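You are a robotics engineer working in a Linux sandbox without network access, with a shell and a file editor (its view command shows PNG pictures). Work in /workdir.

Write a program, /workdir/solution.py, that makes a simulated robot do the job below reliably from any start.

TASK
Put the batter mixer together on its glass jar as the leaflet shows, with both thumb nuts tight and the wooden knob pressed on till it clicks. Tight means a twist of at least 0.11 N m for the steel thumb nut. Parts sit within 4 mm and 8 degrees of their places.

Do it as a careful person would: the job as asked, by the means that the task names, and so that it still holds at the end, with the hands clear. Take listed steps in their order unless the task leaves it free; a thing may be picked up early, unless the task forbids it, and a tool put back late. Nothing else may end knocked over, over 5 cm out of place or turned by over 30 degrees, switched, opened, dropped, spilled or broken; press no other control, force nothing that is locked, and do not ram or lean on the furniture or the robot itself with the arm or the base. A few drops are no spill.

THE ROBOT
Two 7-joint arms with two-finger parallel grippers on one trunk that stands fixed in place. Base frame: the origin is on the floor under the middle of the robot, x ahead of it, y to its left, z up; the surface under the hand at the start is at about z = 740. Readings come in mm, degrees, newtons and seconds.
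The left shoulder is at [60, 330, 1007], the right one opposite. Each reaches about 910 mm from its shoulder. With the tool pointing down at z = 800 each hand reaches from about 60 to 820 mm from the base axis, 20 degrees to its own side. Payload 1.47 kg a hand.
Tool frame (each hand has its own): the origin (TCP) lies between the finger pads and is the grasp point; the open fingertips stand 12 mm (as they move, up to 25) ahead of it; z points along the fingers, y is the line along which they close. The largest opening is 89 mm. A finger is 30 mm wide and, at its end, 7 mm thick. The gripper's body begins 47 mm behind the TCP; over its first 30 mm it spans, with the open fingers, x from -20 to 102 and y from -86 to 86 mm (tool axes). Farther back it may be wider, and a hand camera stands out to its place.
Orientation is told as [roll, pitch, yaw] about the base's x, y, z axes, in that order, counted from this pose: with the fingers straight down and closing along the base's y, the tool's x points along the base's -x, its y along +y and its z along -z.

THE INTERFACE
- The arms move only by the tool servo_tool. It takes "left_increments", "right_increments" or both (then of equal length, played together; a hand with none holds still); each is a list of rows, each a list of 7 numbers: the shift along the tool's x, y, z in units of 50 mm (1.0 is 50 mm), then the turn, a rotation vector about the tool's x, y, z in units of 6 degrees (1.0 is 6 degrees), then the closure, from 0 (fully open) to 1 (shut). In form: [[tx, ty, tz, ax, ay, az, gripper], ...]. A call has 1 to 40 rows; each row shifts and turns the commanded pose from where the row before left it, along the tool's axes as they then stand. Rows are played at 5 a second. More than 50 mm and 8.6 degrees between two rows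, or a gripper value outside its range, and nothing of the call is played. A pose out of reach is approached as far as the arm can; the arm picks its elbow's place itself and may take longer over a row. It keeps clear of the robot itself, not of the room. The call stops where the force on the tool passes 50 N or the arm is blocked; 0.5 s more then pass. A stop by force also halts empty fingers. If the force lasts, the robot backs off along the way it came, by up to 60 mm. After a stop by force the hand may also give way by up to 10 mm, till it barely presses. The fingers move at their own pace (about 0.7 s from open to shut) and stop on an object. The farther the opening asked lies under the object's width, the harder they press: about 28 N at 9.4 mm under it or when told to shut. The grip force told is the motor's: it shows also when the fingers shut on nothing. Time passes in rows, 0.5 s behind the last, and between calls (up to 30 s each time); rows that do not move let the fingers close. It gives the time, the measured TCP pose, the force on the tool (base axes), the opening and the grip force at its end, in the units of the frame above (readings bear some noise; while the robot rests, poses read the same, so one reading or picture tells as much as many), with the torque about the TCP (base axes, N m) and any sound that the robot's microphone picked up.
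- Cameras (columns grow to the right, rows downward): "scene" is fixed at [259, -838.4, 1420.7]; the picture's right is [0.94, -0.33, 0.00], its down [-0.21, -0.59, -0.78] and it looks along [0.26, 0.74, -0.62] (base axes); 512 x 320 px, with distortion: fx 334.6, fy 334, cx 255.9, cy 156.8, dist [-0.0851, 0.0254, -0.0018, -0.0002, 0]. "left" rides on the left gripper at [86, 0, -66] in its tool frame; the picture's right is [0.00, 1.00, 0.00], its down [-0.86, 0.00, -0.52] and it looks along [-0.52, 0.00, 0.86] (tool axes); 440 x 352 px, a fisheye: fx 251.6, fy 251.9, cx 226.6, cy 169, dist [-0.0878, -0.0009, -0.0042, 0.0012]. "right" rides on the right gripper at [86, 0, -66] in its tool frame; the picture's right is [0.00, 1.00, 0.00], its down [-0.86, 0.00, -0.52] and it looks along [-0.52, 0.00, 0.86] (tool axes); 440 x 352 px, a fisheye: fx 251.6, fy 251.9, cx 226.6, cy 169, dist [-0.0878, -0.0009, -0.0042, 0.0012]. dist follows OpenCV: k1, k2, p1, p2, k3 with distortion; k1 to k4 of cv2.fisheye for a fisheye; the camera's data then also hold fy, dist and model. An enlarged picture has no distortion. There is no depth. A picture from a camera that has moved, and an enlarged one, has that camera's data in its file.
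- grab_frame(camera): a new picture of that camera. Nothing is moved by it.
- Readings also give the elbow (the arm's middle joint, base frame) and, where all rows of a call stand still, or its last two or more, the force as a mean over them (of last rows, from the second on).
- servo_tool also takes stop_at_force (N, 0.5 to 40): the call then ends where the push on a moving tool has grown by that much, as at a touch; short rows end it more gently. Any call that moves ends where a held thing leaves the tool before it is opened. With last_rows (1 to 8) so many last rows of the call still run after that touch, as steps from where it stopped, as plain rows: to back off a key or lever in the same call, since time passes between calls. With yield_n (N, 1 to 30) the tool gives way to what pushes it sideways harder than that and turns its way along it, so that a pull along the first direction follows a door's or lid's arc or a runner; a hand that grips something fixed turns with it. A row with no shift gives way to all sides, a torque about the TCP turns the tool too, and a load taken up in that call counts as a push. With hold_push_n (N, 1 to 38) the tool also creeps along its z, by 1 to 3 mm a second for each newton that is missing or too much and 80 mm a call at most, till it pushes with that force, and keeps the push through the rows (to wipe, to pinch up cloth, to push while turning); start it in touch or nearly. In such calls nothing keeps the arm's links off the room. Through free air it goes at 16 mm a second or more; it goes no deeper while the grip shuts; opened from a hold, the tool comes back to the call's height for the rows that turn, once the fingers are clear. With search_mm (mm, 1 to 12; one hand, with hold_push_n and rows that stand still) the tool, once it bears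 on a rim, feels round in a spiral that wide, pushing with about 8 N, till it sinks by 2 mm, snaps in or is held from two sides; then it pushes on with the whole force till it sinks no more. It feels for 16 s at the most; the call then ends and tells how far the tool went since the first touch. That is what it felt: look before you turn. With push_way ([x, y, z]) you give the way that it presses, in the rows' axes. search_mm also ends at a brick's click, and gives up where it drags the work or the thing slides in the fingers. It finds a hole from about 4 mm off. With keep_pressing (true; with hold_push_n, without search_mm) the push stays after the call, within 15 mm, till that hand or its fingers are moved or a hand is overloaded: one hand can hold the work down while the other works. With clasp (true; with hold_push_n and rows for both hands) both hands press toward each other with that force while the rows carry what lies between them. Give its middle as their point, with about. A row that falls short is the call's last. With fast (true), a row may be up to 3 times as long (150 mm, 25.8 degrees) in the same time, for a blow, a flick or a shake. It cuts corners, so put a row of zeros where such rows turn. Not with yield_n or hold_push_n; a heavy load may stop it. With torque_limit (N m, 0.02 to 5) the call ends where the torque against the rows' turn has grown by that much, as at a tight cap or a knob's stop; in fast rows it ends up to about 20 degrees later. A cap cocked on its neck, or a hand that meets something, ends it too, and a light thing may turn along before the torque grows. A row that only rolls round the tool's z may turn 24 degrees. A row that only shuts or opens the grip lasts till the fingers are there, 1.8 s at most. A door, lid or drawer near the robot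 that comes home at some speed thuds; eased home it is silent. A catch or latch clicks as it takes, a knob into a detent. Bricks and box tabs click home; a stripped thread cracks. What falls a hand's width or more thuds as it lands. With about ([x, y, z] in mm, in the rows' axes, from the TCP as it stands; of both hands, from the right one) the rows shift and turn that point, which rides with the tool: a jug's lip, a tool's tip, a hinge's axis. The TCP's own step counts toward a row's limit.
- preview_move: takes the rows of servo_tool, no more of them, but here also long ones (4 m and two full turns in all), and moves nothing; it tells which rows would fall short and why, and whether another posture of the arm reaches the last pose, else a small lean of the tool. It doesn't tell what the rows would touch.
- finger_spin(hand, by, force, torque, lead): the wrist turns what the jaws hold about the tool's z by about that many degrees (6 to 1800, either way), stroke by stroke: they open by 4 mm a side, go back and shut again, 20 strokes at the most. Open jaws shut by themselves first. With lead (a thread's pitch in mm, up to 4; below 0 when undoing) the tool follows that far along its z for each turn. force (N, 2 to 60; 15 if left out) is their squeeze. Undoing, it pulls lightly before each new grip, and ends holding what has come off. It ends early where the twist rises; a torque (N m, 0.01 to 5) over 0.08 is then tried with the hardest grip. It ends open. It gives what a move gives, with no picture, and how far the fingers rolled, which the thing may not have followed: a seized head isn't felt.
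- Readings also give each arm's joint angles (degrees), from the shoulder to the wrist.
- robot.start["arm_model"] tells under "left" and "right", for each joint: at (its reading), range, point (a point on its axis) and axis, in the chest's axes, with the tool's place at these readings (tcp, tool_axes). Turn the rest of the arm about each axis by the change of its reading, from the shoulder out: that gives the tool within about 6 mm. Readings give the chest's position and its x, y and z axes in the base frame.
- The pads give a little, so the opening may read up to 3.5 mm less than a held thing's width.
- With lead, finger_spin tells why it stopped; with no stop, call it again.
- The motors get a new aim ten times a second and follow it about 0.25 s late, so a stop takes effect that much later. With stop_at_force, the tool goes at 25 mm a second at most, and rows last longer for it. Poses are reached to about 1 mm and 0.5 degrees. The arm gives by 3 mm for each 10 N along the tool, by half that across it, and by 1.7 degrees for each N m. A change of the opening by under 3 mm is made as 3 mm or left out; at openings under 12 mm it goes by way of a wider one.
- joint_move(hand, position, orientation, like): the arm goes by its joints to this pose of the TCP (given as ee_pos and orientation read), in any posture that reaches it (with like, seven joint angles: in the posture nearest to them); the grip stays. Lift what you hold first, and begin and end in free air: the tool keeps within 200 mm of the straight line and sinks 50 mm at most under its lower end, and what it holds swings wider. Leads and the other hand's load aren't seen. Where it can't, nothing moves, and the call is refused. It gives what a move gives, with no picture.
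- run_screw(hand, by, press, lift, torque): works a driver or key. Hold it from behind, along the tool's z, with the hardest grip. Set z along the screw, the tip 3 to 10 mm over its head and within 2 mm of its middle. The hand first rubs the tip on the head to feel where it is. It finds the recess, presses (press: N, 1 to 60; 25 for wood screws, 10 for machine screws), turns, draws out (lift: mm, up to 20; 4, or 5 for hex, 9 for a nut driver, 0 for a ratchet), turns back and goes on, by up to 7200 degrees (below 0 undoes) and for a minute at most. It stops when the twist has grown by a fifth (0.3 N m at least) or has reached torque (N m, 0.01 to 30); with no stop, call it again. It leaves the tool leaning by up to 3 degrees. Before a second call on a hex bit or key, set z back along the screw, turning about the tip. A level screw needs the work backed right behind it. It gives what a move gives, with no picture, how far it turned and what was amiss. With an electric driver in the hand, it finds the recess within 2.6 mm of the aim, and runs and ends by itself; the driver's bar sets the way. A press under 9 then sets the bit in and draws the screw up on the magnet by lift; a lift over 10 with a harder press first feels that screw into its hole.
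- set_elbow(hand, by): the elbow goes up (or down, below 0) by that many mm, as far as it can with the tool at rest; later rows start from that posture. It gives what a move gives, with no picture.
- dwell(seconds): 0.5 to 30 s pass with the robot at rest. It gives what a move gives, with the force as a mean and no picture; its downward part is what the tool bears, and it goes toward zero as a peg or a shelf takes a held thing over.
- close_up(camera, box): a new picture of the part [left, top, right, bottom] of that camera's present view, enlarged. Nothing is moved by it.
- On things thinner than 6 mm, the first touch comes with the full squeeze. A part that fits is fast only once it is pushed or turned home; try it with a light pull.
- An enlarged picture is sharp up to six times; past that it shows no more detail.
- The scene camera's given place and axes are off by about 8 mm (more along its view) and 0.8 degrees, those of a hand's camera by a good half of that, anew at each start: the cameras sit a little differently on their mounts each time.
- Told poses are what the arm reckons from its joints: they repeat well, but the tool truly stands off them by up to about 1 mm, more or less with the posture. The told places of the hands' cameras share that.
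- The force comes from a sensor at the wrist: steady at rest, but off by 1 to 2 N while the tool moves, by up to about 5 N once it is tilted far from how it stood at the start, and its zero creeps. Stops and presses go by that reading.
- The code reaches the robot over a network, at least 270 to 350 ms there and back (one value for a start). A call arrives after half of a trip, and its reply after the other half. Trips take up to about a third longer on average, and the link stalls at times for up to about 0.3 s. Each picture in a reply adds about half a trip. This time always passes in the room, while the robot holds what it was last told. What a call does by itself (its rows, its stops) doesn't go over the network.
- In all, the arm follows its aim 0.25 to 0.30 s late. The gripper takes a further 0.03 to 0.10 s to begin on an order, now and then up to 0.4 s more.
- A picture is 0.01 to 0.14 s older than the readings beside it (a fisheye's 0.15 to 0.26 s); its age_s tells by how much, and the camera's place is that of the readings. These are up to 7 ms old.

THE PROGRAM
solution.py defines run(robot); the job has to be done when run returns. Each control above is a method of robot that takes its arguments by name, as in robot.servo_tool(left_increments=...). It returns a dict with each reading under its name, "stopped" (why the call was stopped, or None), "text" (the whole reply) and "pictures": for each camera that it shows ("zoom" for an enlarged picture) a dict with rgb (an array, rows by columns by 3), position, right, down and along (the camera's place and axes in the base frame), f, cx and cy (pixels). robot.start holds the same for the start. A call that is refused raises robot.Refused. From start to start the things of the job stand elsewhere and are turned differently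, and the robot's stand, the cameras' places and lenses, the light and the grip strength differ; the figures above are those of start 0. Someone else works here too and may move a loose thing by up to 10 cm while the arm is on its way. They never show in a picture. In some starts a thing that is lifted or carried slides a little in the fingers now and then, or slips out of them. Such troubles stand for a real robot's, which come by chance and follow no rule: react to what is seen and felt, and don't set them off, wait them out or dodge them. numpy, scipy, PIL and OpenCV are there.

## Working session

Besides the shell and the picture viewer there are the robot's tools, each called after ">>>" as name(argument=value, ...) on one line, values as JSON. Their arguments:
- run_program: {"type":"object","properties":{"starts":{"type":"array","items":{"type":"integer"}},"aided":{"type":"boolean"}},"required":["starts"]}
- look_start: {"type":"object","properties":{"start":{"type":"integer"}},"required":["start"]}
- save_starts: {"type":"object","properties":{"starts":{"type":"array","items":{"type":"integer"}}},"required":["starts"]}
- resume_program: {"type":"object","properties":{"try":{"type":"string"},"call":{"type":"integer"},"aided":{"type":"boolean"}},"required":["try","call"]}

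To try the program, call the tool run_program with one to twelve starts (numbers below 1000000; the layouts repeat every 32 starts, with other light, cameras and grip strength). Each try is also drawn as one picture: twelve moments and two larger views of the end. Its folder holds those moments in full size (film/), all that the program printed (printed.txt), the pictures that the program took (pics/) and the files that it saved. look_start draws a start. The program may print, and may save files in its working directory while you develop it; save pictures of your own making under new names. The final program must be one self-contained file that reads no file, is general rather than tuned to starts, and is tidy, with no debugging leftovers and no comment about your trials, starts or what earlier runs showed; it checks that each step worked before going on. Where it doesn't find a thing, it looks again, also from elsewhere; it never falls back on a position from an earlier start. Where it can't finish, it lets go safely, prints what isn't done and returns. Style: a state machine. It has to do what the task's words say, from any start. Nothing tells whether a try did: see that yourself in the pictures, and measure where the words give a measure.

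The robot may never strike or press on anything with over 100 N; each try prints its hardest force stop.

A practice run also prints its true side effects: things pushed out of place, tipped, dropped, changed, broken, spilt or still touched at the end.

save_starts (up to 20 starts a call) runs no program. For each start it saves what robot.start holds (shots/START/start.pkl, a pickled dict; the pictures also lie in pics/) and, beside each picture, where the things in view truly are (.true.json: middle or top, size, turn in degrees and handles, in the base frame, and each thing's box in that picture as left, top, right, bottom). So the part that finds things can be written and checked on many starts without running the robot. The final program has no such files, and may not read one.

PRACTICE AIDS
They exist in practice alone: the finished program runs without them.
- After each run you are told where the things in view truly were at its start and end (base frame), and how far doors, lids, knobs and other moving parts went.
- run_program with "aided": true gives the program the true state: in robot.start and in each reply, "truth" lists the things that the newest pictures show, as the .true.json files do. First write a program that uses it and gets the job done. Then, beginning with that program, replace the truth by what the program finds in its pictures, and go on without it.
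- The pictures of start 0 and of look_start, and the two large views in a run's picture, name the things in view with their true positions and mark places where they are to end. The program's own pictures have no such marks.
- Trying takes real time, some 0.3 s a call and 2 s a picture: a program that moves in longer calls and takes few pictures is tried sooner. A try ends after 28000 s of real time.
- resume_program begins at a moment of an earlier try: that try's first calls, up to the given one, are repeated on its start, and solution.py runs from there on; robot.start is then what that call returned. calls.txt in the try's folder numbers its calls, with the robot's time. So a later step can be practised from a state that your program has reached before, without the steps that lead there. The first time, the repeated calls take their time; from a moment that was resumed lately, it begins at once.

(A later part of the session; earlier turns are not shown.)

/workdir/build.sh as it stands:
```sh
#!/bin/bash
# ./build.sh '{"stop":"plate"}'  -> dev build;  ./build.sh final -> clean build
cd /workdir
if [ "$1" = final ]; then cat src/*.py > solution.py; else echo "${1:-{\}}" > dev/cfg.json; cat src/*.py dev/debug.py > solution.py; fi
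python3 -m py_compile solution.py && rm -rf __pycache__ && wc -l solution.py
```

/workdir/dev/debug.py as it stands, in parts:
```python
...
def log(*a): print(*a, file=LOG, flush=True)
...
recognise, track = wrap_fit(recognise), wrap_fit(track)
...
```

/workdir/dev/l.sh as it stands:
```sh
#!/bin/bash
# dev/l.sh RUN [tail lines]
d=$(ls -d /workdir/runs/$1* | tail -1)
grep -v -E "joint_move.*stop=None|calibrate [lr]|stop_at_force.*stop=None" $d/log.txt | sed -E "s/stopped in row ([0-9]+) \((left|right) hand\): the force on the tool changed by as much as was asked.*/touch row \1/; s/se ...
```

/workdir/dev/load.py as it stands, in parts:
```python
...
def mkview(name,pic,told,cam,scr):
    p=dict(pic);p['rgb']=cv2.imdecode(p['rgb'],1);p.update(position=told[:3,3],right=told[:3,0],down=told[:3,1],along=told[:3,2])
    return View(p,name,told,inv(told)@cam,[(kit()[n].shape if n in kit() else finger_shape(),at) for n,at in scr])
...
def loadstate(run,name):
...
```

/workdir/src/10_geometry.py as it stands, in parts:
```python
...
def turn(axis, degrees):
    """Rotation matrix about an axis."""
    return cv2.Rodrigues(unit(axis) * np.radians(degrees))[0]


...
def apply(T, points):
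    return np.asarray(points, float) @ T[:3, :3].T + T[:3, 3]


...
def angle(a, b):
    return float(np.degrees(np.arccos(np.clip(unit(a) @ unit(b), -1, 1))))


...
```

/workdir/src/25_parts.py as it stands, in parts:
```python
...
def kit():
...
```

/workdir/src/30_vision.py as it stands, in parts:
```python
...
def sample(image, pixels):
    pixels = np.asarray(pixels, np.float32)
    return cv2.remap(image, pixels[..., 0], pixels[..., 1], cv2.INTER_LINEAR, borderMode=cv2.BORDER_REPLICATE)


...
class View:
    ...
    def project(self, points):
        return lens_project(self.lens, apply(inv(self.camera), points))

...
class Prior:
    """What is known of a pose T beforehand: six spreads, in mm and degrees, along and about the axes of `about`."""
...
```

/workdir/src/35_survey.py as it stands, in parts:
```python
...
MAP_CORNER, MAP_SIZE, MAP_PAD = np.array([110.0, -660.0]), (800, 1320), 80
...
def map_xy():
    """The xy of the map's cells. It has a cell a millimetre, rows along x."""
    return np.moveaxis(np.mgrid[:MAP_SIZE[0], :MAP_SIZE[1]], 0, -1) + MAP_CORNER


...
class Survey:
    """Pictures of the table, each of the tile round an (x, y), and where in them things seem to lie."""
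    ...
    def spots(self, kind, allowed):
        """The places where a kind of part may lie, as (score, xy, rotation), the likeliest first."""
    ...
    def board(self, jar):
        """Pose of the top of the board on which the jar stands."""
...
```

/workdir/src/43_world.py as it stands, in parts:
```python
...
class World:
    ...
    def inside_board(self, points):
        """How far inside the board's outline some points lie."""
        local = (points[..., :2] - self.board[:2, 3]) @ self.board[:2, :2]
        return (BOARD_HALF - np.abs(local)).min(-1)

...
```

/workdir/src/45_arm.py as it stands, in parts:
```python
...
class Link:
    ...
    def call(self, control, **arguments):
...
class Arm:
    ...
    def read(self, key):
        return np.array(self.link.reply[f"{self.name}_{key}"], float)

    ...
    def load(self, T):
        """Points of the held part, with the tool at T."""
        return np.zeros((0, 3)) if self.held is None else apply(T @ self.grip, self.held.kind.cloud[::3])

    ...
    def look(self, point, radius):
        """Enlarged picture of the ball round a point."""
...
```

```bash
cd /workdir && cat dev/debug.py dev/load.py dev/h1.py dev/fits.py; dev/l.sh 023 25; ls runs/023_start0/state | tail -5
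```

```text
# ======== dev layer
import pickle, os, time, sys, traceback, json
np.set_printoptions(precision=2, suppress=True, linewidth=200)
CFG = json.load(open('/workdir/dev/cfg.json'))
N = dict(calls=0, fit=0, t0=time.time())
JOB = [None]
LOG = open('log.txt', 'w')
def log(*a): print(*a, file=LOG, flush=True)
_call = Link.call
def call(self, control, **kw):
    try: s = _call(self, control, **kw)
    except Trouble as t: log('   refused', t); raise
    N['calls'] += 1
    r = self.reply
    snd = r.get('sound') or r.get('sounds')
    extra = {k: v for k, v in kw.items() if 'increments' not in k and k not in ('position', 'orientation', 'like', 'box', 'camera')}
    if s or control not in ('servo_tool', 'close_up') or extra or 'ound' in r['text']:
        h = kw.get('hand') or ('left' if 'left_increments' in kw else 'right')
        log(f"   #{N['calls']} {control} {h} {extra} pos {np.array(r[h+'_ee_pos'])} F {np.array(r[h+'_force'])} M {np.array(r[h+'_wrist_torque'])} gap {r[h+'_finger_gap']} stop={s}",
            [l for l in r['text'].split('\n') if 'ound' in l or 'olled' in l])
    N['last'] = r['text']
    if CFG.get('text') and control in CFG['text']: log(r['text'])
    r.pop('sound', None)
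    return s
Link.call = call
_ln = Arm.line
def line(self, *a, **k):
    s = _ln(self, *a, **k); T = a[-1]; e = self.tool[:3, 3] - self.aim[:3, 3]
    if norm(e) > 1.8 or turn_between(self.tool, self.aim) > .7: log(f"   #{N['calls']} off {self.name} {e} {turn_between(self.tool, self.aim):.1f} at {T[:3, 3]}")
    return s
Arm.line = line
def overlay(tag, views, kind, T, a):
    N['fit'] += 1
    ims = []
    for v in views[:3]:
        im = v.rgb.copy()
        for u in v.visible(kind.shape, T)[1]: im[int(round(u[1])), int(round(u[0]))] = (255, 0, 0) if 'red' not in kind.name else (0, 255, 255)
        ims.append(cv2.resize(im, (440, 440)))
    os.makedirs('fit', exist_ok=True)
    cv2.imwrite(f"fit/{N['fit']:03d}.jpg", np.hstack(ims)[:, :, ::-1], [1, 92])
def wrap_fit(f):
    def g(views, kind, x, *a, **k):
        t = time.time(); score, T = f(views, kind, x, *a, **k)
        who = sys._getframe(1).f_code.co_name
        overlay(who, views, kind, T, score)
        d = ''
        if isinstance(x, Prior):
            A = x.about[:3, :3]; d = f" d {(apply(T, kind.core) - apply(x.T, kind.core)) @ A} r {rotvec(T[:3, :3] @ x.T[:3, :3].T) @ A}"
        log(f"  fit{N['fit']} {who} {views[0].name[0]} {kind.name} a={score:.2f} core {apply(T, kind.core)} tilt {angle(T[:3, 2], Z):.1f} yaw {bearing(T[:3, 0]):.1f}{d}")
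        if CFG.get('keep', 1): pickle.dump((f.__name__, who, [(v.name, dict(rgb=cv2.imencode('.png', v.rgb)[1], **v.lens), v.told, v.camera, [(NAMES.get(id(s), 'finger'), at) for s, at in v.screens]) for v in views], kind.name, x if not isinstance(x, Prior) else (x.T, x.spread, x.about), a, k, score, T), open(f"fit/{N['fit']:03d}.pkl", 'wb'))
        return score, T
    return g
NAMES = {id(k.shape): n for n, k in kit().items()}
recognise, track = wrap_fit(recognise), wrap_fit(track)
_cal = calibrate
def calibrate(views, kind, seen):
    D, T, s = _cal(views, kind, seen); log('  calibrated', len(views), D[:3, 3], rotvec(D[:3, :3]), T[:3, 3], 'stray %.2f' % s, 'a=%.2f' % agreement(views, kind.shape, T)); return D, T, s
_pp = plan_pick
def plan_pick(world, arms, thing, *a):
    t = time.time(); p = _pp(world, arms, thing, *a)
    if p: T = thing.T @ p[2].T; log(f"  plan {p[1].name} cost {p[0]:.1f} gcost {p[2].cost:.1f} tilt {angle(T[:3, 2], -Z):.0f} side {bearing(T[:3, 0]):.0f} pitch {angle(p[2].T[:3, 2], -Z):.0f} g {p[2].T[:3, 3]} room {Obstacles(world, None, thing).from_hand(T, p[3]):.1f} open {p[3] - p[2].width:.0f} {time.time() - t:.1f}s")
    else: log(f'  plan none {time.time() - t:.1f}s')
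    return p
_ts = Job.take_stock
def take_stock(self, survey):
    pickle.dump({t: (v.name, dict(rgb=cv2.imencode('.png', v.rgb)[1], **v.lens), v.told, v.camera, []) for t, v in survey.views.items()}, open(f'survey{self.surveys}.pkl', 'wb'))
    _ts(self, survey)
    log('  stock', '; '.join(f'{t.kind.name} {t.core[0]:.0f},{t.core[1]:.0f}' for t in self.world.things()), 'board', self.world.board[:3, 3], 'leaf', len(self.world.sheet) and self.world.sheet[24])
Job.take_stock = take_stock
class P(pickle.Pickler):
    def persistent_id(self, o):
        if isinstance(o, Kind): return ('kind', o.name)
        if isinstance(o, Step): return ('step', o.label)
        if isinstance(o, Link): return ('link', 0)
        if isinstance(o, Job): return ('job', 0)
        if isinstance(o, type) and globals().get(o.__name__) is o: return ('cls', o.__name__)
class U(pickle.Unpickler):
    def persistent_load(self, i):
        return {'kind': lambda: kit()[i[1]], 'step': lambda: [s for s in STEPS if s.label == i[1]][0], 'link': lambda: JOB[0].link, 'job': lambda: JOB[0], 'cls': lambda: globals()[i[1]]}[i[0]]()
_adv = Job.advance
def advance(self, state):
    name = state.__name__; label = self.todo[0].label if self.todo else 'end'
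    log(f"== #{N['calls']} t={self.link.reply['time_s']:.0f} real={time.time() - N['t0']:.0f} {label}: {name}")
    os.makedirs('state', exist_ok=True)
    keep = [a.postures for a in self.arms]
    for a in self.arms: a.postures = {}
    with open(f"state/{N['calls']}_{name}.pkl", 'wb') as f: P(f).dump((name, dict(self.__dict__), {k: v for k, v in self.link.reply.items() if k != 'pictures'}, N['fit']))
    for a, k in zip(self.arms, keep): a.postures = k
    if CFG.get('stop') in (f'{label}:{name}', label): return None
    if CFG.get('hook') and CFG['hook'][0] == f'{label}:{name}':
        exec(open(CFG['hook'][1]).read(), globals()); return hook(self)
    return _adv(self, state)
Job.advance = advance
_rec = Job.recover
def recover(self, t):
    N['troubles'] = N.get('troubles', 0) + 1
    log('!! ', [f.name for f in traceback.extract_tb(t.__traceback__)][1:], t)
    log('   last reply:', ' | '.join(l for l in N.get('last', '').split('\n') if not any(k in l for k in ('chest', 'elbow', 'torque', 'allow')))[:900]) if not isinstance(t, Lost) else 0
    if N['troubles'] > CFG.get('troubles', 99): return None
    return _rec(self, t)
Job.recover = recover
def run(robot):
    if CFG.get('resume'):
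        job = JOB[0] = Job.__new__(Job); job.link = Link(robot)
        name, d, reply, N['fit'] = U(open(CFG['resume'], 'rb')).load()
        job.__dict__.update(d); job.link.reply = {**reply, **robot.start}
        N['calls'] = int(os.path.basename(CFG['resume']).split('_')[0])
        state = getattr(job, CFG.get('state') or name)
        while state is not None: state = job.advance(state)
    else:
        JOB[0] = Job(robot); JOB[0].run()
import glob,pickle,time,json,os,sys
for _f in sorted(glob.glob('/workdir/src/*.py')): exec(compile(open(_f).read(),_f,'exec'),globals())
np.set_printoptions(precision=2,suppress=True,linewidth=170)
def truth(s):
    seen={}
    for c in ['scene','left','right']:
        for t in json.load(open(f'/workdir/shots/{s%32}/pics/000_{c}.true.json'))['things']:
            seen[(t['name'],tuple(t['centre']))]=t
    return list(seen.values())
def sheet(name,ims,n=4):
    ims=list(ims)
    while len(ims)%n: ims.append(ims[0]*0)
    cv2.imwrite(name,np.vstack([np.hstack(ims[i:i+n]) for i in range(0,len(ims),n)])[:,:,::-1])
def mkview(name,pic,told,cam,scr):
    p=dict(pic);p['rgb']=cv2.imdecode(p['rgb'],1);p.update(position=told[:3,3],right=told[:3,0],down=told[:3,1],along=told[:3,2])
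    return View(p,name,told,inv(told)@cam,[(kit()[n].shape if n in kit() else finger_shape(),at) for n,at in scr])
def loadfit(run,n):
    run=sorted(glob.glob(f'/workdir/runs/{run}*'))[-1]
    f,who,V,kind,x,a,k,score,T=pickle.load(open(f'{run}/fit/{n:03d}.pkl','rb'))
    return [mkview(*v) for v in V],kit()[kind],(Prior(*x) if isinstance(x,tuple) else x),a,score,T
def dots(v,shape,T,z=2,col=(255,0,0),im=None):
    im=cv2.resize(v.rgb,None,fx=z,fy=z,interpolation=cv2.INTER_CUBIC) if im is None else im
    for u in v.visible(shape,T)[1]: cv2.circle(im,tuple(np.round((u+.5)*z-.5).astype(int)),1,col,-1)
    return im
def loadstate(run,name):
    run=sorted(glob.glob(f'/workdir/runs/{run}*'))[-1]
    job=Job.__new__(Job);link=Link.__new__(Link)
    class U(pickle.Unpickler):
        def persistent_load(self,i):
            return {'kind':lambda:kit()[i[1]],'step':lambda:[s for s in STEPS if s.label==i[1]][0],'link':lambda:link,'job':lambda:job,'cls':lambda:globals()[i[1]]}[i[0]]()
    n,d,reply,_=U(open(f'{run}/state/{name}.pkl','rb')).load()
    job.__dict__.update(d);link.reply=reply
    return job
def sideview(job, arm, point, radius, dist=200, els=(-5, 0, 5, 10)):
    ob = Obstacles(job.world, arm); best = []
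    for az in range(0, 360, 15):
        for el in els:
            for flip in (1, -1):
                way = -(turn(Z, az) @ turn(Y, -el) @ X)
                T = pose(point - way * dist, frame(way, np.cross(Z, way) * flip)) @ inv(arm.mount)
                if arm.room(ob, T) > 25 and arm.chain.slack(T) > 20: best.append((arm.effort(ob, T), az, el, flip, T))
    for e, az, el, flip, T in sorted(best, key=lambda b: b[0]):
        try: arm.go(T); break
        except Trouble as t: log(t)
    log('side', e, az, el, flip)
    return flip
def hook(job):
    arm, other, step = job.arm, job.other(job.arm), job.step
    job.inspect(arm, (step.on, *step.over))
    _, T = job.fitting(arm, Obstacles(job.world, None), arm.grip, arm.width)
    hover, *way = job.way_in(T @ arm.grip)
    arm.go(shifted(hover, 70 * Z) @ inv(arm.grip))
    c = hover[:3, 3]
    f = sideview(job, other, np.array([c[0], c[1], 868]), 70, 230, (0, 5))
    cv2.imwrite('a.png', other.look(c + [0, 0, 65], 70).rgb[:, :, ::-1])
    arm.line(hover @ inv(arm.grip))
    offset = arm.settle(shifted(hover, -2 * Z) @ inv(arm.grip)); log('offset', offset[:3, 3] , arm.aim[:3, 3] - arm.tool[:3, 3])
    for i, T in enumerate(way):
        s = arm.line(offset @ T @ inv(arm.grip), step=1.5, stop_at_force=5)
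        log(T[:3, 3], (arm.tool @ arm.grip)[:3, 3], arm.read('force'), s)
    cv2.imwrite('b.png', other.look(np.array([c[0], c[1], 865]), 70).rgb[:, :, ::-1])
    cv2.imwrite('c.png', arm.look(np.array([c[0], c[1], 865]), 70).rgb[:, :, ::-1])
import sys,cv2,numpy as np,glob
run=sorted(glob.glob(f'/workdir/runs/{sys.argv[1]}*'))[-1];ims=[]
for n in sys.argv[2:]:
    im=cv2.imread(f'{run}/fit/{int(n):03d}.jpg')
    for i in range(im.shape[1]//440):
        t=im[:,440*i:440*i+440].copy();cv2.putText(t,n,(4,18),0,.6,(255,255,255),2);ims.append(t)
w=min(4,len(ims))
while len(ims)%w: ims.append(ims[0]*0)
cv2.imwrite('/workdir/dev/m.png',np.vstack([np.hstack(ims[i:i+w]) for i in range(0,len(ims),w)]))
 fit45 locate r beater a=0.50 core [549.36 -55.12 823.7 ] tilt 0.7 yaw 90.3 d [-1.1 0.03 0.79] r [-0.17 -0.71 0.23]
 fit46 locate r beater a=0.53 core [549.11 -106.74 823.47] tilt 0.5 yaw 179.8 d [0.48 0.72 0.56] r [-0.46 0.3 -0. ]
 fit47 check_grip r plate a=0.72 core [564.45 -81.42 908.27] tilt 0.3 yaw -90.7 d [0.01 -0.03 -0.05] r [0. 0. 0.05]
== #231 t=502 real=61 plate: check
 fit48 inspect r plate a=0.71 core [565.67 -79.89 867.88] tilt 0.1 yaw -90.3 d [0.4 -0.16 0.33] r [-0. -0.13 -0.17]
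== #236 t=510 real=68 brass gear 1: choose
== #236 t=510 real=68 brass gear 1: find
 fit49 find r brass gear a=0.83 core [629.37 -327.42 758.01] tilt 0.4 yaw 141.2
 fit50 find r brass gear a=0.83 core [610.51 -276.51 757.82] tilt 0.8 yaw -3.6
== #242 t=521 real=84 brass gear 1: plan
 plan right cost 5.9 gcost 3.2 tilt 0 side 46 pitch 0 g [0.54 5.98 26.88] room 7.3 open 11 3.2s
== #242 t=521 real=88 brass gear 1: pick
 fit51 take r brass gear a=0.87 core [629.35 -327.31 757.96] tilt 0.5 yaw 141.1 d [-0.02 0.11 -0.05] r [0.03 0.09 -0.17]
 fit52 check_grip r brass gear a=0.76 core [628.66 -326.94 802.06] tilt 0.4 yaw 141.6 d [-0.1 -0.05 0.1 ] r [0.02 -0.02 -0.81]
== #252 t=547 real=110 brass gear 1: fit
 fit53 inspect r plate a=0.69 core [565.74 -79.64 867.9 ] tilt 0.2 yaw -90.2 d [-0.25 0.06 0.02] r [0.13 0.12 0.08]
 fit54 locate r beater a=0.49 core [549.39 -54.31 823.19] tilt 0.0 yaw 90.7 d [-0.16 0.14 -0.08] r [-0.03 -0.04 0.5 ]
 fit55 check_grip r brass gear a=0.74 core [550.41 -53.6 901.86] tilt 0.4 yaw 90.7 d [-0.08 0.01 0.12] r [0.02 0.51 -0.16]
== #266 t=574 real=147 brass gear 1: check
 fit56 inspect r plate a=0.72 core [565.95 -79.83 867.78] tilt 0.1 yaw -90.2 d [0.19 0.21 -0.12] r [-0.07 0.04 -0.01]
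 fit57 locate r brass gear a=0.66 core [549.93 -54.05 873.74] tilt 0.2 yaw 90.8 d [0.48 -0.35 -0.4 ] r [0.05 -0.17 0.03]
== #273 t=582 real=155 brass gear 2: choose
== #273 t=582 real=155 brass gear 2: find
 fit58 find r brass gear a=0.12 core [597.07 -291.68 771.54] tilt 63.3 yaw -16.2
!! ['find', 'refute'] the brass gear is not where it seemed to be
242_plan.pkl
252_fit.pkl
266_check.pkl
273_choose.pkl
273_find.pkl
```

```bash
cd /workdir && ./build.sh '{"stop":"thumb nut 1:tighten","troubles":2,"resume":"/workdir/runs/023_start0/state/273_choose.pkl"}'
```

```text
1961 solution.py
```

>>> resume_program(try="023_start0", call=273)

```text
start 0: the program ran to its end; ended at 927 s after 170 calls; force stops 0; side effects: mixer nut1 is still touched; picture: runs/024_start0/film.png
truly, at the start (base frame, mm): wire beater middle [600.0, 112.0, 771.0], turned -89.0 degrees; wire beater middle [661.0, 49.0, 771.0], turned -81.0 degrees; cream gear plate middle [454.0, 204.0, 775.0], turned 150.0 degrees; small brass gear middle [629.0, -327.0, 758.0], turned 141.0 degrees; small brass gear middle [610.0, -276.0, 758.0], turned 177.0 degrees; large red gear middle [580.0, -392.0, 779.0], turned -116.0 degrees; green bridge middle [570.0, -280.0, 764.0], turned -90.0 degrees; green crank middle [396.0, 2.0, 767.0], turned -178.0 degrees; steel thumb nut middle [548.0, -495.0, 759.0], turned 65.0 degrees; steel thumb nut middle [684.0, -435.0, 759.0], turned -1.0 degrees; wooden crank knob middle [488.0, -345.0, 764.0], turned 107.0 degrees; glass mixer jar middle [565.0, -80.0, 807.0], turned -90.0 degrees; oak parts board middle [545.0, -80.0, 754.0], turned -90.0 degrees
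truly, at the end (base frame, mm): wire beater middle [549.0, -54.0, 823.0], turned -180.0 degrees; wire beater middle [549.0, -106.0, 823.0], turned -90.0 degrees; cream gear plate middle [566.0, -79.0, 879.0], turned -91.0 degrees; small brass gear middle [550.0, -53.0, 874.0], turned 90.0 degrees; small brass gear middle [550.0, -106.0, 874.0], turned 179.0 degrees; large red gear middle [575.0, -79.0, 895.0], turned -1.0 degrees; green bridge middle [575.0, -79.0, 885.0], turned -90.0 degrees; green crank middle [396.0, 2.0, 767.0], turned -178.0 degrees; steel thumb nut middle [548.0, -495.0, 759.0], turned 65.0 degrees; steel thumb nut middle [576.0, -29.0, 902.0], turned 0.0 degrees; wooden crank knob middle [488.0, -345.0, 764.0], turned 107.0 degrees; glass mixer jar middle [565.0, -80.0, 807.0], turned -90.0 degrees; oak parts board middle [545.0, -80.0, 754.0], turned -90.0 degrees; leaflet middle [904.0, -97.0, 873.0], turned -84.0 degrees
brass gear 2: the brass gear is not where it seemed to be
brass gear 2: in place
red gear: in place
bridge: in place
```

```bash
cd /workdir && dev/l.sh 024 80; ls runs/024_start0/state | tail -5
```

```text
== #273 t=583 real=130 brass gear 2: choose
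== #273 t=583 real=130 brass gear 2: find
 fit58 find r brass gear a=0.15 core [596.9 -290.27 772.88] tilt 63.0 yaw -98.6
!! ['find', 'refute'] the brass gear is not where it seemed to be
== #279 t=596 real=145 brass gear 2: survey
 #299 off left [-2.4 -0.89 0.5 ] 0.2 at [330. 478.39 1100. ]
 stock rails 571,-280; red gear 579,-392; bridge 573,-281; crank 395,2; brass gear 679,-344; thumb nut 685,-436; thumb nut 550,-496; stand 655,173; stand 656,91; knob 317,458; jar 566,-80; beater 550,-54; beate
== #311 t=653 real=198 brass gear 2: calibrate
== #311 t=653 real=198 brass gear 2: choose
== #311 t=653 real=198 brass gear 2: find
 #312 off right [-0.77 -1.8 -1.03] 0.4 at [663.57 -344.7 838.33]
 fit59 find r brass gear a=0.78 core [680.8 -347.5 757.92] tilt 0.8 yaw 176.2
== #315 t=670 real=213 brass gear 2: plan
 plan right cost 5.5 gcost 2.9 tilt 1 side -48 pitch 0 g [0. 0. 26.88] room 23.2 open 11 2.3s
== #315 t=670 real=217 brass gear 2: pick
 fit60 take r brass gear a=0.84 core [680.85 -347.86 757.97] tilt 0.6 yaw 176.4 d [0.05 -0.36 0.04] r [1.01 1.03 0.23]
 fit61 check_grip r brass gear a=0.73 core [679.97 -347.09 803.13] tilt 0.6 yaw 176.4 d [-0.28 -0.06 0.24] r [0.01 -0.13 0.19]
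== #325 t=694 real=239 brass gear 2: fit
 #329 off right [1.6 0.83 1.11] 0.5 at [486.5 54.97 976.29]
 fit62 inspect r plate a=0.59 core [565.94 -79.87 868.65] tilt 0.1 yaw -90.1 d [0.04 -0.01 0.87] r [-0.05 0.1 0.15]
 fit63 locate r beater a=0.40 core [549.69 -106.23 824.06] tilt 0.0 yaw 179.7 d [0.05 0.04 0.04] r [0. 0.01 -0.19]
 fit64 check_grip r brass gear a=0.75 core [549.65 -105.74 902.02] tilt 0.4 yaw 179.5 d [-0.23 -0.03 0.2 ] r [0. 0.46 0.04]
== #339 t=722 real=275 brass gear 2: check
 fit65 inspect r plate a=0.70 core [565.85 -79.49 867.86] tilt 0.1 yaw -90.3 d [-0.37 -0.09 -0.79] r [-0.05 -0.02 -0.27]
 fit66 locate r brass gear a=0.76 core [549.51 -105.77 873.85] tilt 0.3 yaw 179.9 d [-0.04 -0.01 -0.38] r [-0.18 0.3 0.73]
== #346 t=730 real=284 red gear: choose
== #346 t=730 real=284 red gear: find
 fit67 find r red gear a=0.77 core [580.58 -392.48 761.21] tilt 0.1 yaw 63.6
 fit68 find r bridge a=0.74 core [570.89 -280.84 764.04] tilt 0.8 yaw 90.0
== #352 t=739 real=296 red gear: plan
 plan right cost 1.6 gcost 1.3 tilt 0 side -56 pitch 0 g [0. 0. 43.] room 29.4 open 11 2.9s
== #352 t=739 real=301 red gear: pick
 fit69 take r red gear a=0.79 core [580.38 -392.21 760.74] tilt 0.1 yaw 63.7 d [-0.2 0.27 -0.47] r [0.06 0.11 0.07]
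 fit70 check_grip r red gear a=0.69 core [580.25 -392.34 805.54] tilt 0.1 yaw 63.7 d [-0.16 -0.08 0.3 ] r [0.03 0.03 -0.14]
== #362 t=764 real=323 red gear: fit
 #363 off right [-0.86 -1.77 -0.27] 0.4 at [559.16 -70.73 1058.47]
 fit71 inspect r plate a=0.63 core [565.88 -80.15 867.4 ] tilt 0.1 yaw -90.1 d [0.65 0.04 -0.46] r [0.13 -0.09 0.2 ]
 fit72 check_grip r red gear a=0.64 core [573.99 -80.49 907.84] tilt 0.4 yaw 179.9 d [-0.13 -0.05 0.2 ] r [0.04 0.08 0.01]
 #374 right {saf: 5} pos [575.2 -79.5 931.4] F [-0.1 -0.9 -0.5] M [0.11 -0.01 0. ] gap 18.0 stop=touch row 9
 #376 right {saf: 5} pos [575.7 -80.1 911.2] F [0. -0.7 0.5] M [0.11 -0.01 0. ] gap 18.0 stop=touch row 17
== #378 t=800 real=380 red gear: check
 fit73 inspect r plate a=0.74 core [566.5 -79.92 867.66] tilt 0.1 yaw -90.2 d [-0.23 0.62 0.26] r [0.02 -0.11 -0.1 ]
 fit74 locate r red gear a=0.66 core [575.63 -80.2 876.46] tilt 0.0 yaw 179.4 d [-0.18 0.27 -0.56] r [0.04 -0.03 0.11]
== #385 t=808 real=389 bridge: choose
== #385 t=808 real=389 bridge: find
 fit75 find r bridge a=0.70 core [570.13 -280.11 762.95] tilt 0.8 yaw 89.9
== #389 t=816 real=396 bridge: plan
 plan right cost 6.1 gcost 3.6 tilt 1 side 90 pitch 0 g [0. 0. 26.74] room 10.7 open 11 0.7s
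== #389 t=816 real=397 bridge: pick
 fit76 take r bridge a=0.86 core [570.27 -280.2 763.75] tilt 0.4 yaw 90.0 d [0.14 -0.09 0.8 ] r [0.37 0.41 0.09]
 #396 off right [1.27 -0.86 -1.26] 0.6 at [569.33 -280.04 786.86]
 #398 off right [1.47 -0.26 -1.56] 0.4 at [569.33 -280.04 831.86]
 fit77 check_grip r bridge a=0.83 core [570.84 -279.88 807.92] tilt 0.4 yaw 89.9 d [-0.16 -0.11 0.43] r [0.02 0.23 0.09]
== #399 t=835 real=417 bridge: fit
 #400 off right [1.5 -0.8 -1.25] 0.2 at [570.8 -280.3 1002.95]
 fit78 inspect r plate a=0.73 core [566.22 -80.11 867.63] tilt 0.2 yaw -90.3 d [0.19 -0.28 -0.03] r [0.07 0.09 -0.09]
 fit79 check_grip r bridge a=0.80 core [575.02 -79.67 935.68] tilt 0.1 yaw 89.7 d [-0.05 -0.02 0.04] r [0.02 0.06 0.03]
== #412 t=865 real=462 bridge: check
 fit80 inspect r plate a=0.75 core [566.03 -80.09 867.34] tilt 0.2 yaw -90.4 d [-0.02 -0.19 -0.28] r [-0.1 0.15 -0.08]
 fit81 locate r bridge a=0.72 core [574.79 -79.88 884.31] tilt 0.7 yaw 89.5 d [0.38 0.19 -0.4 ] r [0.68 -0.07 -0.13]
== #419 t=873 real=471 thumb nut 1: choose
== #419 t=873 real=471 thumb nut 1: find
 fit82 find r thumb nut a=0.60 core [684.04 -435.66 759.28] tilt 0.2 yaw -1.8
== #423 t=882 real=480 thumb nut 1: plan
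 plan right cost 3.5 gcost 1.4 tilt 0 side 13 pitch 0 g [0. 0. 27.82] room 30.0 open 11 2.3s
== #423 t=882 real=483 thumb nut 1: pick
 fit83 take r thumb nut a=0.77 core [684.47 -435.43 759.23] tilt 0.1 yaw -1.5 d [0.43 0.23 -0.05] r [-0.22 0.18 0.35]
 fit84 check_grip r thumb nut a=0.67 core [684. -435.55 804.55] tilt 0.4 yaw -1.4 d [0.02 -0.04 -0.32] r [-0. -0.65 -0.12]
== #433 t=906 real=505 thumb nut 1: fit
 fit85 inspect r plate a=0.75 core [566.4 -79.82 867.79] tilt 0.0 yaw -90.2 d [-0.27 0.36 0.44] r [-0.14 -0.2 0.18]
 fit86 check_grip r thumb nut a=0.75 core [576.45 -29.33 920.53] tilt 0.2 yaw -0.1 d [0.14 -0.01 -0.08] r [-0.01 0.02 -0.03]
 #443 right {saf: 5} pos [576.4 -29.6 922.1] F [0.3 -0.7 0.3] M [0.11 0.04 0.01] gap 26.1 stop=touch row 13
== #443 t=927 real=538 thumb nut 1: tighten
419_find.pkl
423_pick.pkl
423_plan.pkl
433_fit.pkl
443_tighten.pkl
```

View /workdir/runs/024_start0/film.png

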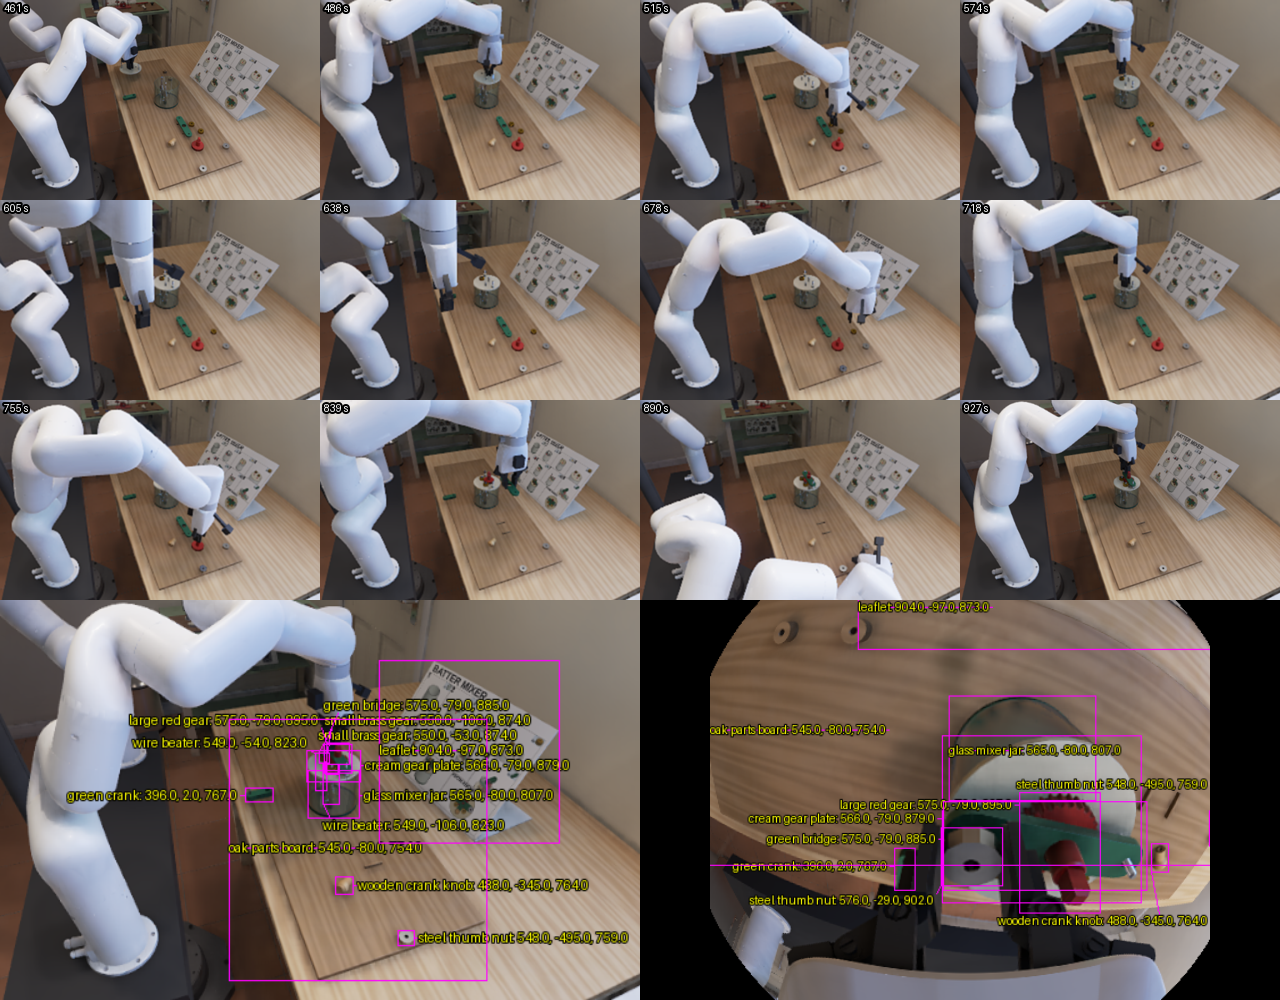

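```bash
cd /workdir && cat > dev/h2.py <<'E'
def hook(job):
    arm = job.arm
    def show(tag):
        v = arm.look(apply(arm.tool @ arm.grip, [0,0,7]), 25)
        cv2.imwrite(f'{tag}.png', v.rgb[:, :, ::-1])
        s, T = track([v], kit()['thumb nut'], Prior(arm.tool @ arm.grip, (1,1,4,1,1,30)), 3, [turn(Z,a) for a in range(0,30,6)])
    show('a')
    for i, (by, lead) in enumerate([(360, 1.0), (720, 1.0), (1800, 1.0), (1800,1.0)]):
        s = job.link.call('finger_spin', hand=arm.name, by=by, lead=lead, torque=0.17, force=15)
        log(job.link.reply['text'] if i == 0 else [l for l in job.link.reply['text'].split('\n') if not any(k in l for k in ('left', 'chest', 'elbow', 'joint'))])
        log({k: v for k, v in job.link.reply.items() if not k.startswith(('left', 'right', 'chest', 'arm_', 'pictures', 'text'))})
        arm.aim = arm.tool
        show('b%d' % i)
        if s: break
E
./build.sh '{"hook":["thumb nut 1:tighten","/workdir/dev/h2.py"],"troubles":0,"resume":"/workdir/runs/024_start0/state/443_tighten.pkl"}'; tail -3 runs/024_start0/calls.txt | cut -c1-200
```

```text
1961 solution.py
441 921.8 s servo_tool
442 923.2 s servo_tool
443 926.8 s servo_tool
```

>>> resume_program(try="024_start0", call=443)

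```text
start 0: the program ran to its end; ended at 1095 s after 9 calls; force stops 0; side effects: none; picture: runs/025_start0/film.png
truly, at the start (base frame, mm): wire beater middle [600.0, 112.0, 771.0], turned -89.0 degrees; wire beater middle [661.0, 49.0, 771.0], turned -81.0 degrees; cream gear plate middle [454.0, 204.0, 775.0], turned 150.0 degrees; small brass gear middle [629.0, -327.0, 758.0], turned 141.0 degrees; small brass gear middle [610.0, -276.0, 758.0], turned 177.0 degrees; large red gear middle [580.0, -392.0, 779.0], turned -116.0 degrees; green bridge middle [570.0, -280.0, 764.0], turned -90.0 degrees; green crank middle [396.0, 2.0, 767.0], turned -178.0 degrees; steel thumb nut middle [548.0, -495.0, 759.0], turned 65.0 degrees; steel thumb nut middle [684.0, -435.0, 759.0], turned -1.0 degrees; wooden crank knob middle [488.0, -345.0, 764.0], turned 107.0 degrees; glass mixer jar middle [565.0, -80.0, 807.0], turned -90.0 degrees; oak parts board middle [545.0, -80.0, 754.0], turned -90.0 degrees
truly, at the end (base frame, mm): wire beater middle [549.0, -54.0, 823.0], turned -180.0 degrees; wire beater middle [549.0, -106.0, 823.0], turned -92.0 degrees; cream gear plate middle [566.0, -80.0, 879.0], turned -91.0 degrees; small brass gear middle [550.0, -54.0, 874.0], turned 90.0 degrees; small brass gear middle [550.0, -106.0, 874.0], turned -180.0 degrees; large red gear middle [575.0, -80.0, 895.0], turned -1.0 degrees; green bridge middle [574.0, -79.0, 885.0], turned -91.0 degrees; green crank middle [396.0, 2.0, 767.0], turned -178.0 degrees; steel thumb nut middle [548.0, -495.0, 759.0], turned 65.0 degrees; steel thumb nut middle [576.0, -30.0, 896.0], turned -14.0 degrees; wooden crank knob middle [488.0, -345.0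, 764.0], turned 107.0 degrees; glass mixer jar middle [565.0, -80.0, 807.0], turned -90.0 degrees; oak parts board middle [545.0, -80.0, 754.0], turned -90.0 degrees; leaflet middle [904.0, -97.0, 873.0], turned -84.0 degrees
```

```bash
cd /workdir && cut -c1-900 runs/025_start0/log.txt; python3 dev/fits.py 025 87 88 89 90
```

```text
== #443 t=927 real=330 thumb nut 1: tighten
  fit87 show r thumb nut a=0.74 core [575.98 -29.96 902.91] tilt 0.2 yaw -0.1 d [0.24 0.07 0.28] r [-0.01 -0.   -0.  ]
   #445 finger_spin right {'hand': 'right', 'by': 360, 'lead': 1.0, 'torque': 0.17, 'force': 15} pos [575.3 -29.1 921.1] F [ 0.1 -0.6  0. ] M [0.09 0.02 0.01] gap 39.3 stop=None ['fingers rolled: 360.0']
time_s: 956.0
left_ee_pos: [327.7, 477.0, 1100.7]
left_orientation: [-0.2, 0.0, -179.8]
left_force: [-0.7, 0.3, 0.4]
left_mean force: [-0.7, 0.36, 0.42]
left_wrist_torque: [-0.05, -0.06, 0.03]
left_finger_gap: 88.5
left_gripper_force: 0.1
left_joint angles: [-23.4, -33.2, -3.6, 125.0, -2.1, 88.1, -26.2]
left_elbow: [-48.1, 286.9, 1281.1]
right_ee_pos: [575.3, -29.1, 921.1]
right_orientation: [-0.1, 0.9, -165.5]
right_force: [0.1, -0.6, 0.0]
right_mean force: [0.12, -0.62, 0.06]
right_wrist_torque: [0.09, 0.02, 0.01]
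right_finger_gap: 39.3
right_gripper_force: 0.0
right_joint angles: [17.4, 26.8, 16.0, 90.0, -8.2, 63.5, 20.9]
right_elbow: [224.9, -263.1, 1246.0]
chest position: [-0.1, -0.1, 1006.9]
chest axes: [[1.0, 0.0, 0.0], [0.0, 1.0, 0.0], [0.0, 0.0, 1.0]]
fingers rolled: 360.0
strokes: 4
{'stopped': None, 'time_s': 956.0, '1.97 times; it has an f, cx and cy of its own': '', '1.84 times; it has an f, cx and cy of its own': '', '2.02 times; it has an f, cx and cy of its own': '', '2.05 times; it has an f, cx and cy of its own': '', '1.86 times; it has an f, cx and cy of its own': '', '1.99 times; it has an f, cx and cy of its own': '', '1.87 times; it has an f, cx and cy of its own': '', '2.03 times; it has an f, cx and cy of its own': '', '2.31 times; it has an f, cx and cy of its own': '', '3.29 times; it has an f, cx and cy of its own': '', '2.30 times; it has an f, cx and cy of its own': '', '3.30 times; it has an f, cx and cy of its own': '', '2.32 times; it has an f, cx and cy of its own': '', '2.40 times; it has an f, cx and cy of its own': '', '5.28 times; it has an f, cx and cy of its own': '', '5.04 times; it has an f, cx and cy of its own': '', '2.41 times; it h
  fit88 show r thumb nut a=0.86 core [575.47 -28.95 902.02] tilt 0.1 yaw 30.4 d [0.61 0.19 0.5 ] r [-0.14  0.15 30.72]
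   #447 finger_spin right {'hand': 'right', 'by': 720, 'lead': 1.0, 'torque': 0.17, 'force': 15} pos [575.2 -29.5 918.7] F [ 0.1 -1.1  0. ] M [0.16 0.01 0.01] gap 40.5 stop=None ['fingers rolled: 720.0']
['time_s: 1006.9', 'right_ee_pos: [575.2, -29.5, 918.7]', 'right_orientation: [-1.0, 0.8, -165.8]', 'right_force: [0.1, -1.1, 0.0]', 'right_mean force: [-0.03, -0.81, 0.0]', 'right_wrist_torque: [0.16, 0.01, 0.01]', 'right_finger_gap: 40.5', 'right_gripper_force: 0.0', 'fingers rolled: 720.0', 'strokes: 6']
{'stopped': None, 'time_s': 1006.9, '1.97 times; it has an f, cx and cy of its own': '', '1.84 times; it has an f, cx and cy of its own': '', '2.02 times; it has an f, cx and cy of its own': '', '2.05 times; it has an f, cx and cy of its own': '', '1.86 times; it has an f, cx and cy of its own': '', '1.99 times; it has an f, cx and cy of its own': '', '1.87 times; it has an f, cx and cy of its own': '', '2.03 times; it has an f, cx and cy of its own': '', '2.31 times; it has an f, cx and cy of its own': '', '3.29 times; it has an f, cx and cy of its own': '', '2.30 times; it has an f, cx and cy of its own': '', '3.30 times; it has an f, cx and cy of its own': '', '2.32 times; it has an f, cx and cy of its own': '', '2.40 times; it has an f, cx and cy of its own': '', '5.28 times; it has an f, cx and cy of its own': '', '5.04 times; it has an f, cx and cy of its own': '', '2.41 times; it 
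  fit89 show r thumb nut a=0.85 core [574.72 -29.21 900.22] tilt 0.1 yaw -0.4 d [0.06 0.05 1.09] r [-0.85 -0.11  0.2 ]
   #449 finger_spin right {'hand': 'right', 'by': 1800, 'lead': 1.0, 'torque': 0.17, 'force': 15} pos [574.1 -28.6 914.9] F [ 0.1 -0.9  0.3] M [0.13 0.02 0.01] gap 39.3 stop=None ['fingers rolled: 1050.0']
['time_s: 1071.7', 'right_ee_pos: [574.1, -28.6, 914.9]', 'right_orientation: [0.3, -1.2, 44.0]', 'right_force: [0.1, -0.9, 0.3]', 'right_mean force: [0.17, -1.01, 0.2]', 'right_wrist_torque: [0.13, 0.02, 0.01]', 'right_finger_gap: 39.3', 'right_gripper_force: 0.0', 'fingers rolled: 1050.0', 'strokes: 7']
{'stopped': None, 'time_s': 1071.7, '1.97 times; it has an f, cx and cy of its own': '', '1.84 times; it has an f, cx and cy of its own': '', '2.02 times; it has an f, cx and cy of its own': '', '2.05 times; it has an f, cx and cy of its own': '', '1.86 times; it has an f, cx and cy of its own': '', '1.99 times; it has an f, cx and cy of its own': '', '1.87 times; it has an f, cx and cy of its own': '', '2.03 times; it has an f, cx and cy of its own': '', '2.31 times; it has an f, cx and cy of its own': '', '3.29 times; it has an f, cx and cy of its own': '', '2.30 times; it has an f, cx and cy of its own': '', '3.30 times; it has an f, cx and cy of its own': '', '2.32 times; it has an f, cx and cy of its own': '', '2.40 times; it has an f, cx and cy of its own': '', '5.28 times; it has an f, cx and cy of its own': '', '5.04 times; it has an f, cx and cy of its own': '', '2.41 times; it 
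  fit90 show r thumb nut a=0.82 core [574.41 -28.37 896.94] tilt 0.4 yaw -150.8 d [0.67 0.28 1.61] r [ 0.59 -1.29  0.06]
   #451 finger_spin right {'hand': 'right', 'by': 1800, 'lead': 1.0, 'torque': 0.17, 'force': 15} pos [575.5 -31.6 914.4] F [ 0.2 -0.9  0.3] M [0.13 0.03 0.01] gap 39.3 stop=the twist at the wrist rose to the torque asked for ['fingers rolled: 31.0']
['time_s: 1094.6', 'right_ee_pos: [575.5, -31.6, 914.4]', 'right_orientation: [0.5, 1.6, -120.2]', 'right_force: [0.2, -0.9, 0.3]', 'right_mean force: [0.14, -0.82, 0.3]', 'right_wrist_torque: [0.13, 0.03, 0.01]', 'right_finger_gap: 39.3', 'right_gripper_force: 0.1', 'fingers rolled: 31.0', 'strokes: 2', 'stopped: the twist at the wrist rose to the torque asked for']
{'stopped': 'the twist at the wrist rose to the torque asked for', 'time_s': 1094.6, '1.97 times; it has an f, cx and cy of its own': '', '1.84 times; it has an f, cx and cy of its own': '', '2.02 times; it has an f, cx and cy of its own': '', '2.05 times; it has an f, cx and cy of its own': '', '1.86 times; it has an f, cx and cy of its own': '', '1.99 times; it has an f, cx and cy of its own': '', '1.87 times; it has an f, cx and cy of its own': '', '2.03 times; it has an f, cx and cy of its own': '', '2.31 times; it has an f, cx and cy of its own': '', '3.29 times; it has an f, cx and cy of its own': '', '2.30 times; it has an f, cx and cy of its own': '', '3.30 times; it has an f, cx and cy of its own': '', '2.32 times; it has an f, cx and cy of its own': '', '2.40 times; it has an f, cx and cy of its own': '', '5.28 times; it has an f, cx and cy of its own': '', '5.04 times; it has 
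  fit91 show r thumb nut a=0.87 core [575.95 -30.32 897.  ] tilt 0.2 yaw 76.1 d [1.42 0.74 2.15] r [ 0.28  1.   31.16]
```

View /workdir/dev/m.png

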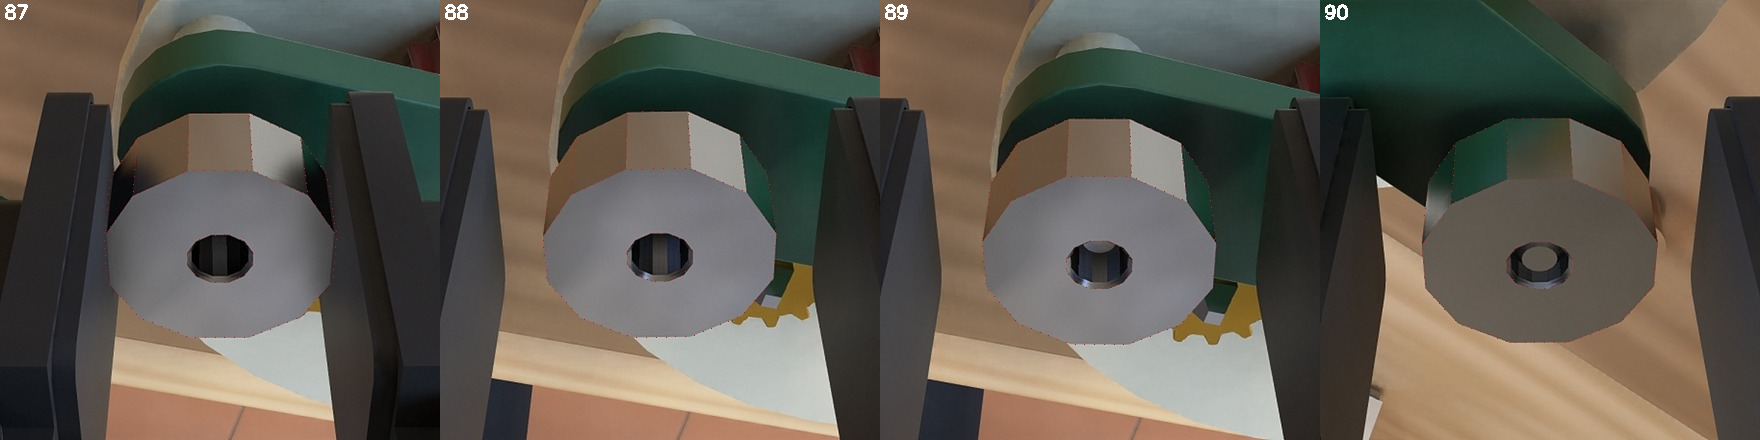

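```bash
cd /workdir
ls runs/024_start0/*.pkl runs/0*/survey*.pkl; cat dev/t_det2.py | head -60
cat > /tmp/a.py <<'E'
exec(open('/workdir/dev/load.py').read())
job=loadstate('024','279_survey')
V={t:mkview(*v) for t,v in pickle.load(open('/workdir/runs/024_start0/survey2.pkl','rb')).items()}
S=Survey(V,740);w=job.world;xy=map_xy()
allowed = (w.inside_board(xy) > -160) & ((xy - w.board[:2, 3]) @ w.board[:2, 0] > -230)
for s in itertools.islice(S.spots(kit()['knob'],allowed),12): print(s[0],s[1],angle(s[2][:,2],Z))
im=np.zeros((*MAP_SIZE,3),np.uint8)
for t,v in V.items():
    lo=np.maximum(np.array(t)-125-MAP_CORNER,0).astype(int);hi=np.minimum(np.array(t)+125-MAP_CORNER,MAP_SIZE).astype(int)
    p=np.s_[lo[0]:hi[0],lo[1]:hi[1]];q=np.moveaxis(np.mgrid[p],0,-1)+MAP_CORNER
    im[p]=sample(v.rgb,v.project(np.dstack([q,np.full(q.shape[:2],762)])))
cv2.imwrite('/workdir/dev/m.png',im[::-1,::-1,::-1])
E
python3 /tmp/a.py
```

```text
runs/010_start0/survey1.pkl
runs/011_start0/survey1.pkl
runs/012_start0/survey1.pkl
runs/024_start0/survey2.pkl
runs/024_start0/survey2.pkl
exec(open('/workdir/dev/load.py').read())
K=kit();ims=[]
NM={'jar':'jar','beater':'beater','plate':'plate','brass gear':'brass','red gear':'red','bridge':'bridge','thumb nut':'nut','crank':'green crank','knob':'knob','stand':'stand'}
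CNT={'beater':2,'brass gear':2,'thumb nut':2,'stand':2}
for f in sys.argv[1:]:
    d=pickle.load(open(f+'/out.pkl','rb'));t0=time.time()
    S=Survey({tile:View(p,h,np.eye(4)) for h,tile,p,tool in d['tiles']},740)
    xy=map_xy()
    allowed=(xy[...,0]<760)&(xy[...,0]>280)&(abs(xy[...,1])<400)
    for n,k in K.items():
        if n=='rails': continue
        tt=[t['centre'][:2] for t in d['truth'] if NM[n] in t['name']]
        if n=='stand': tt=[J+[90,180],J+[90,265]]
        sp=list(itertools.islice(S.spots(k,allowed),6))
        if n=='jar':
            J=sp[0][1];B=S.board(J);loc=(xy-B[:2,3])@B[:2,:2]
            allowed=(abs(loc[...,1])<540)&(loc[...,0]>-220)&(loc[...,0]<320)
            L=S.leaflet(B)
            l=(xy-L[:2,3])@turn(Z,bearing(L[:3,1])-90)[:2,:2]
            allowed&=~((l[...,0]>-8)&(abs(l[...,1])<230+l[...,0]*.6))
        if n in('thumb nut','knob'):
          for sc,p,R in sp:
            tile=min(S.views,key=lambda t:np.abs(p-t).max());v=S.views[tile];c=np.array([*p,762.])
            a,T=recognise([v],k,c,(8,8,0))
            u=v.project(c);im=cv2.resize(cv2.getRectSubPix(v.rgb,(80,80),tuple(u)),(150,150),interpolation=cv2.INTER_CUBIC)
            ok=min(norm(p-t) for t in tt)<14
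            cv2.putText(im,f'{sc*100:.0f} {a*100:.0f}',(2,16),0,.6,(0,255,0) if ok else (255,0,0),2);ims.append(im)
        for s in sp[:CNT.get(n,1)]:
            if min(norm(s[1]-t) for t in tt)<14: allowed&=~near(xy,apply(pose([*s[1],0]-s[2]@k.core,s[2]),k.cloud),6)
sheet('dev/m.png',ims,12)
0.8131990432739258 [ 676. -341.] 25.000000000220766
0.7056209444999695 [649. 181.] 25.000000000220766
0.7026143670082092 [649.  98.] 25.000000000220766
0.6712127327919006 [317. 458.] 25.000000000220766
0.6558823585510254 [ 481. -351.] 25.000000000220766
0.6093970537185669 [617. -70.] 179.99988540334746
0.5773202776908875 [ 620. -123.] 50.00000000004614
0.5726326704025269 [ 586. -103.] 109.99999999984827
0.5700365900993347 [ 875. -103.] 109.99999999984827
0.5483875870704651 [860. -87.] 109.99999999984827
0.5379174947738647 [623. -91.] 79.99999999994019
0.5297924876213074 [ 600. -118.] 50.00000000004614
```

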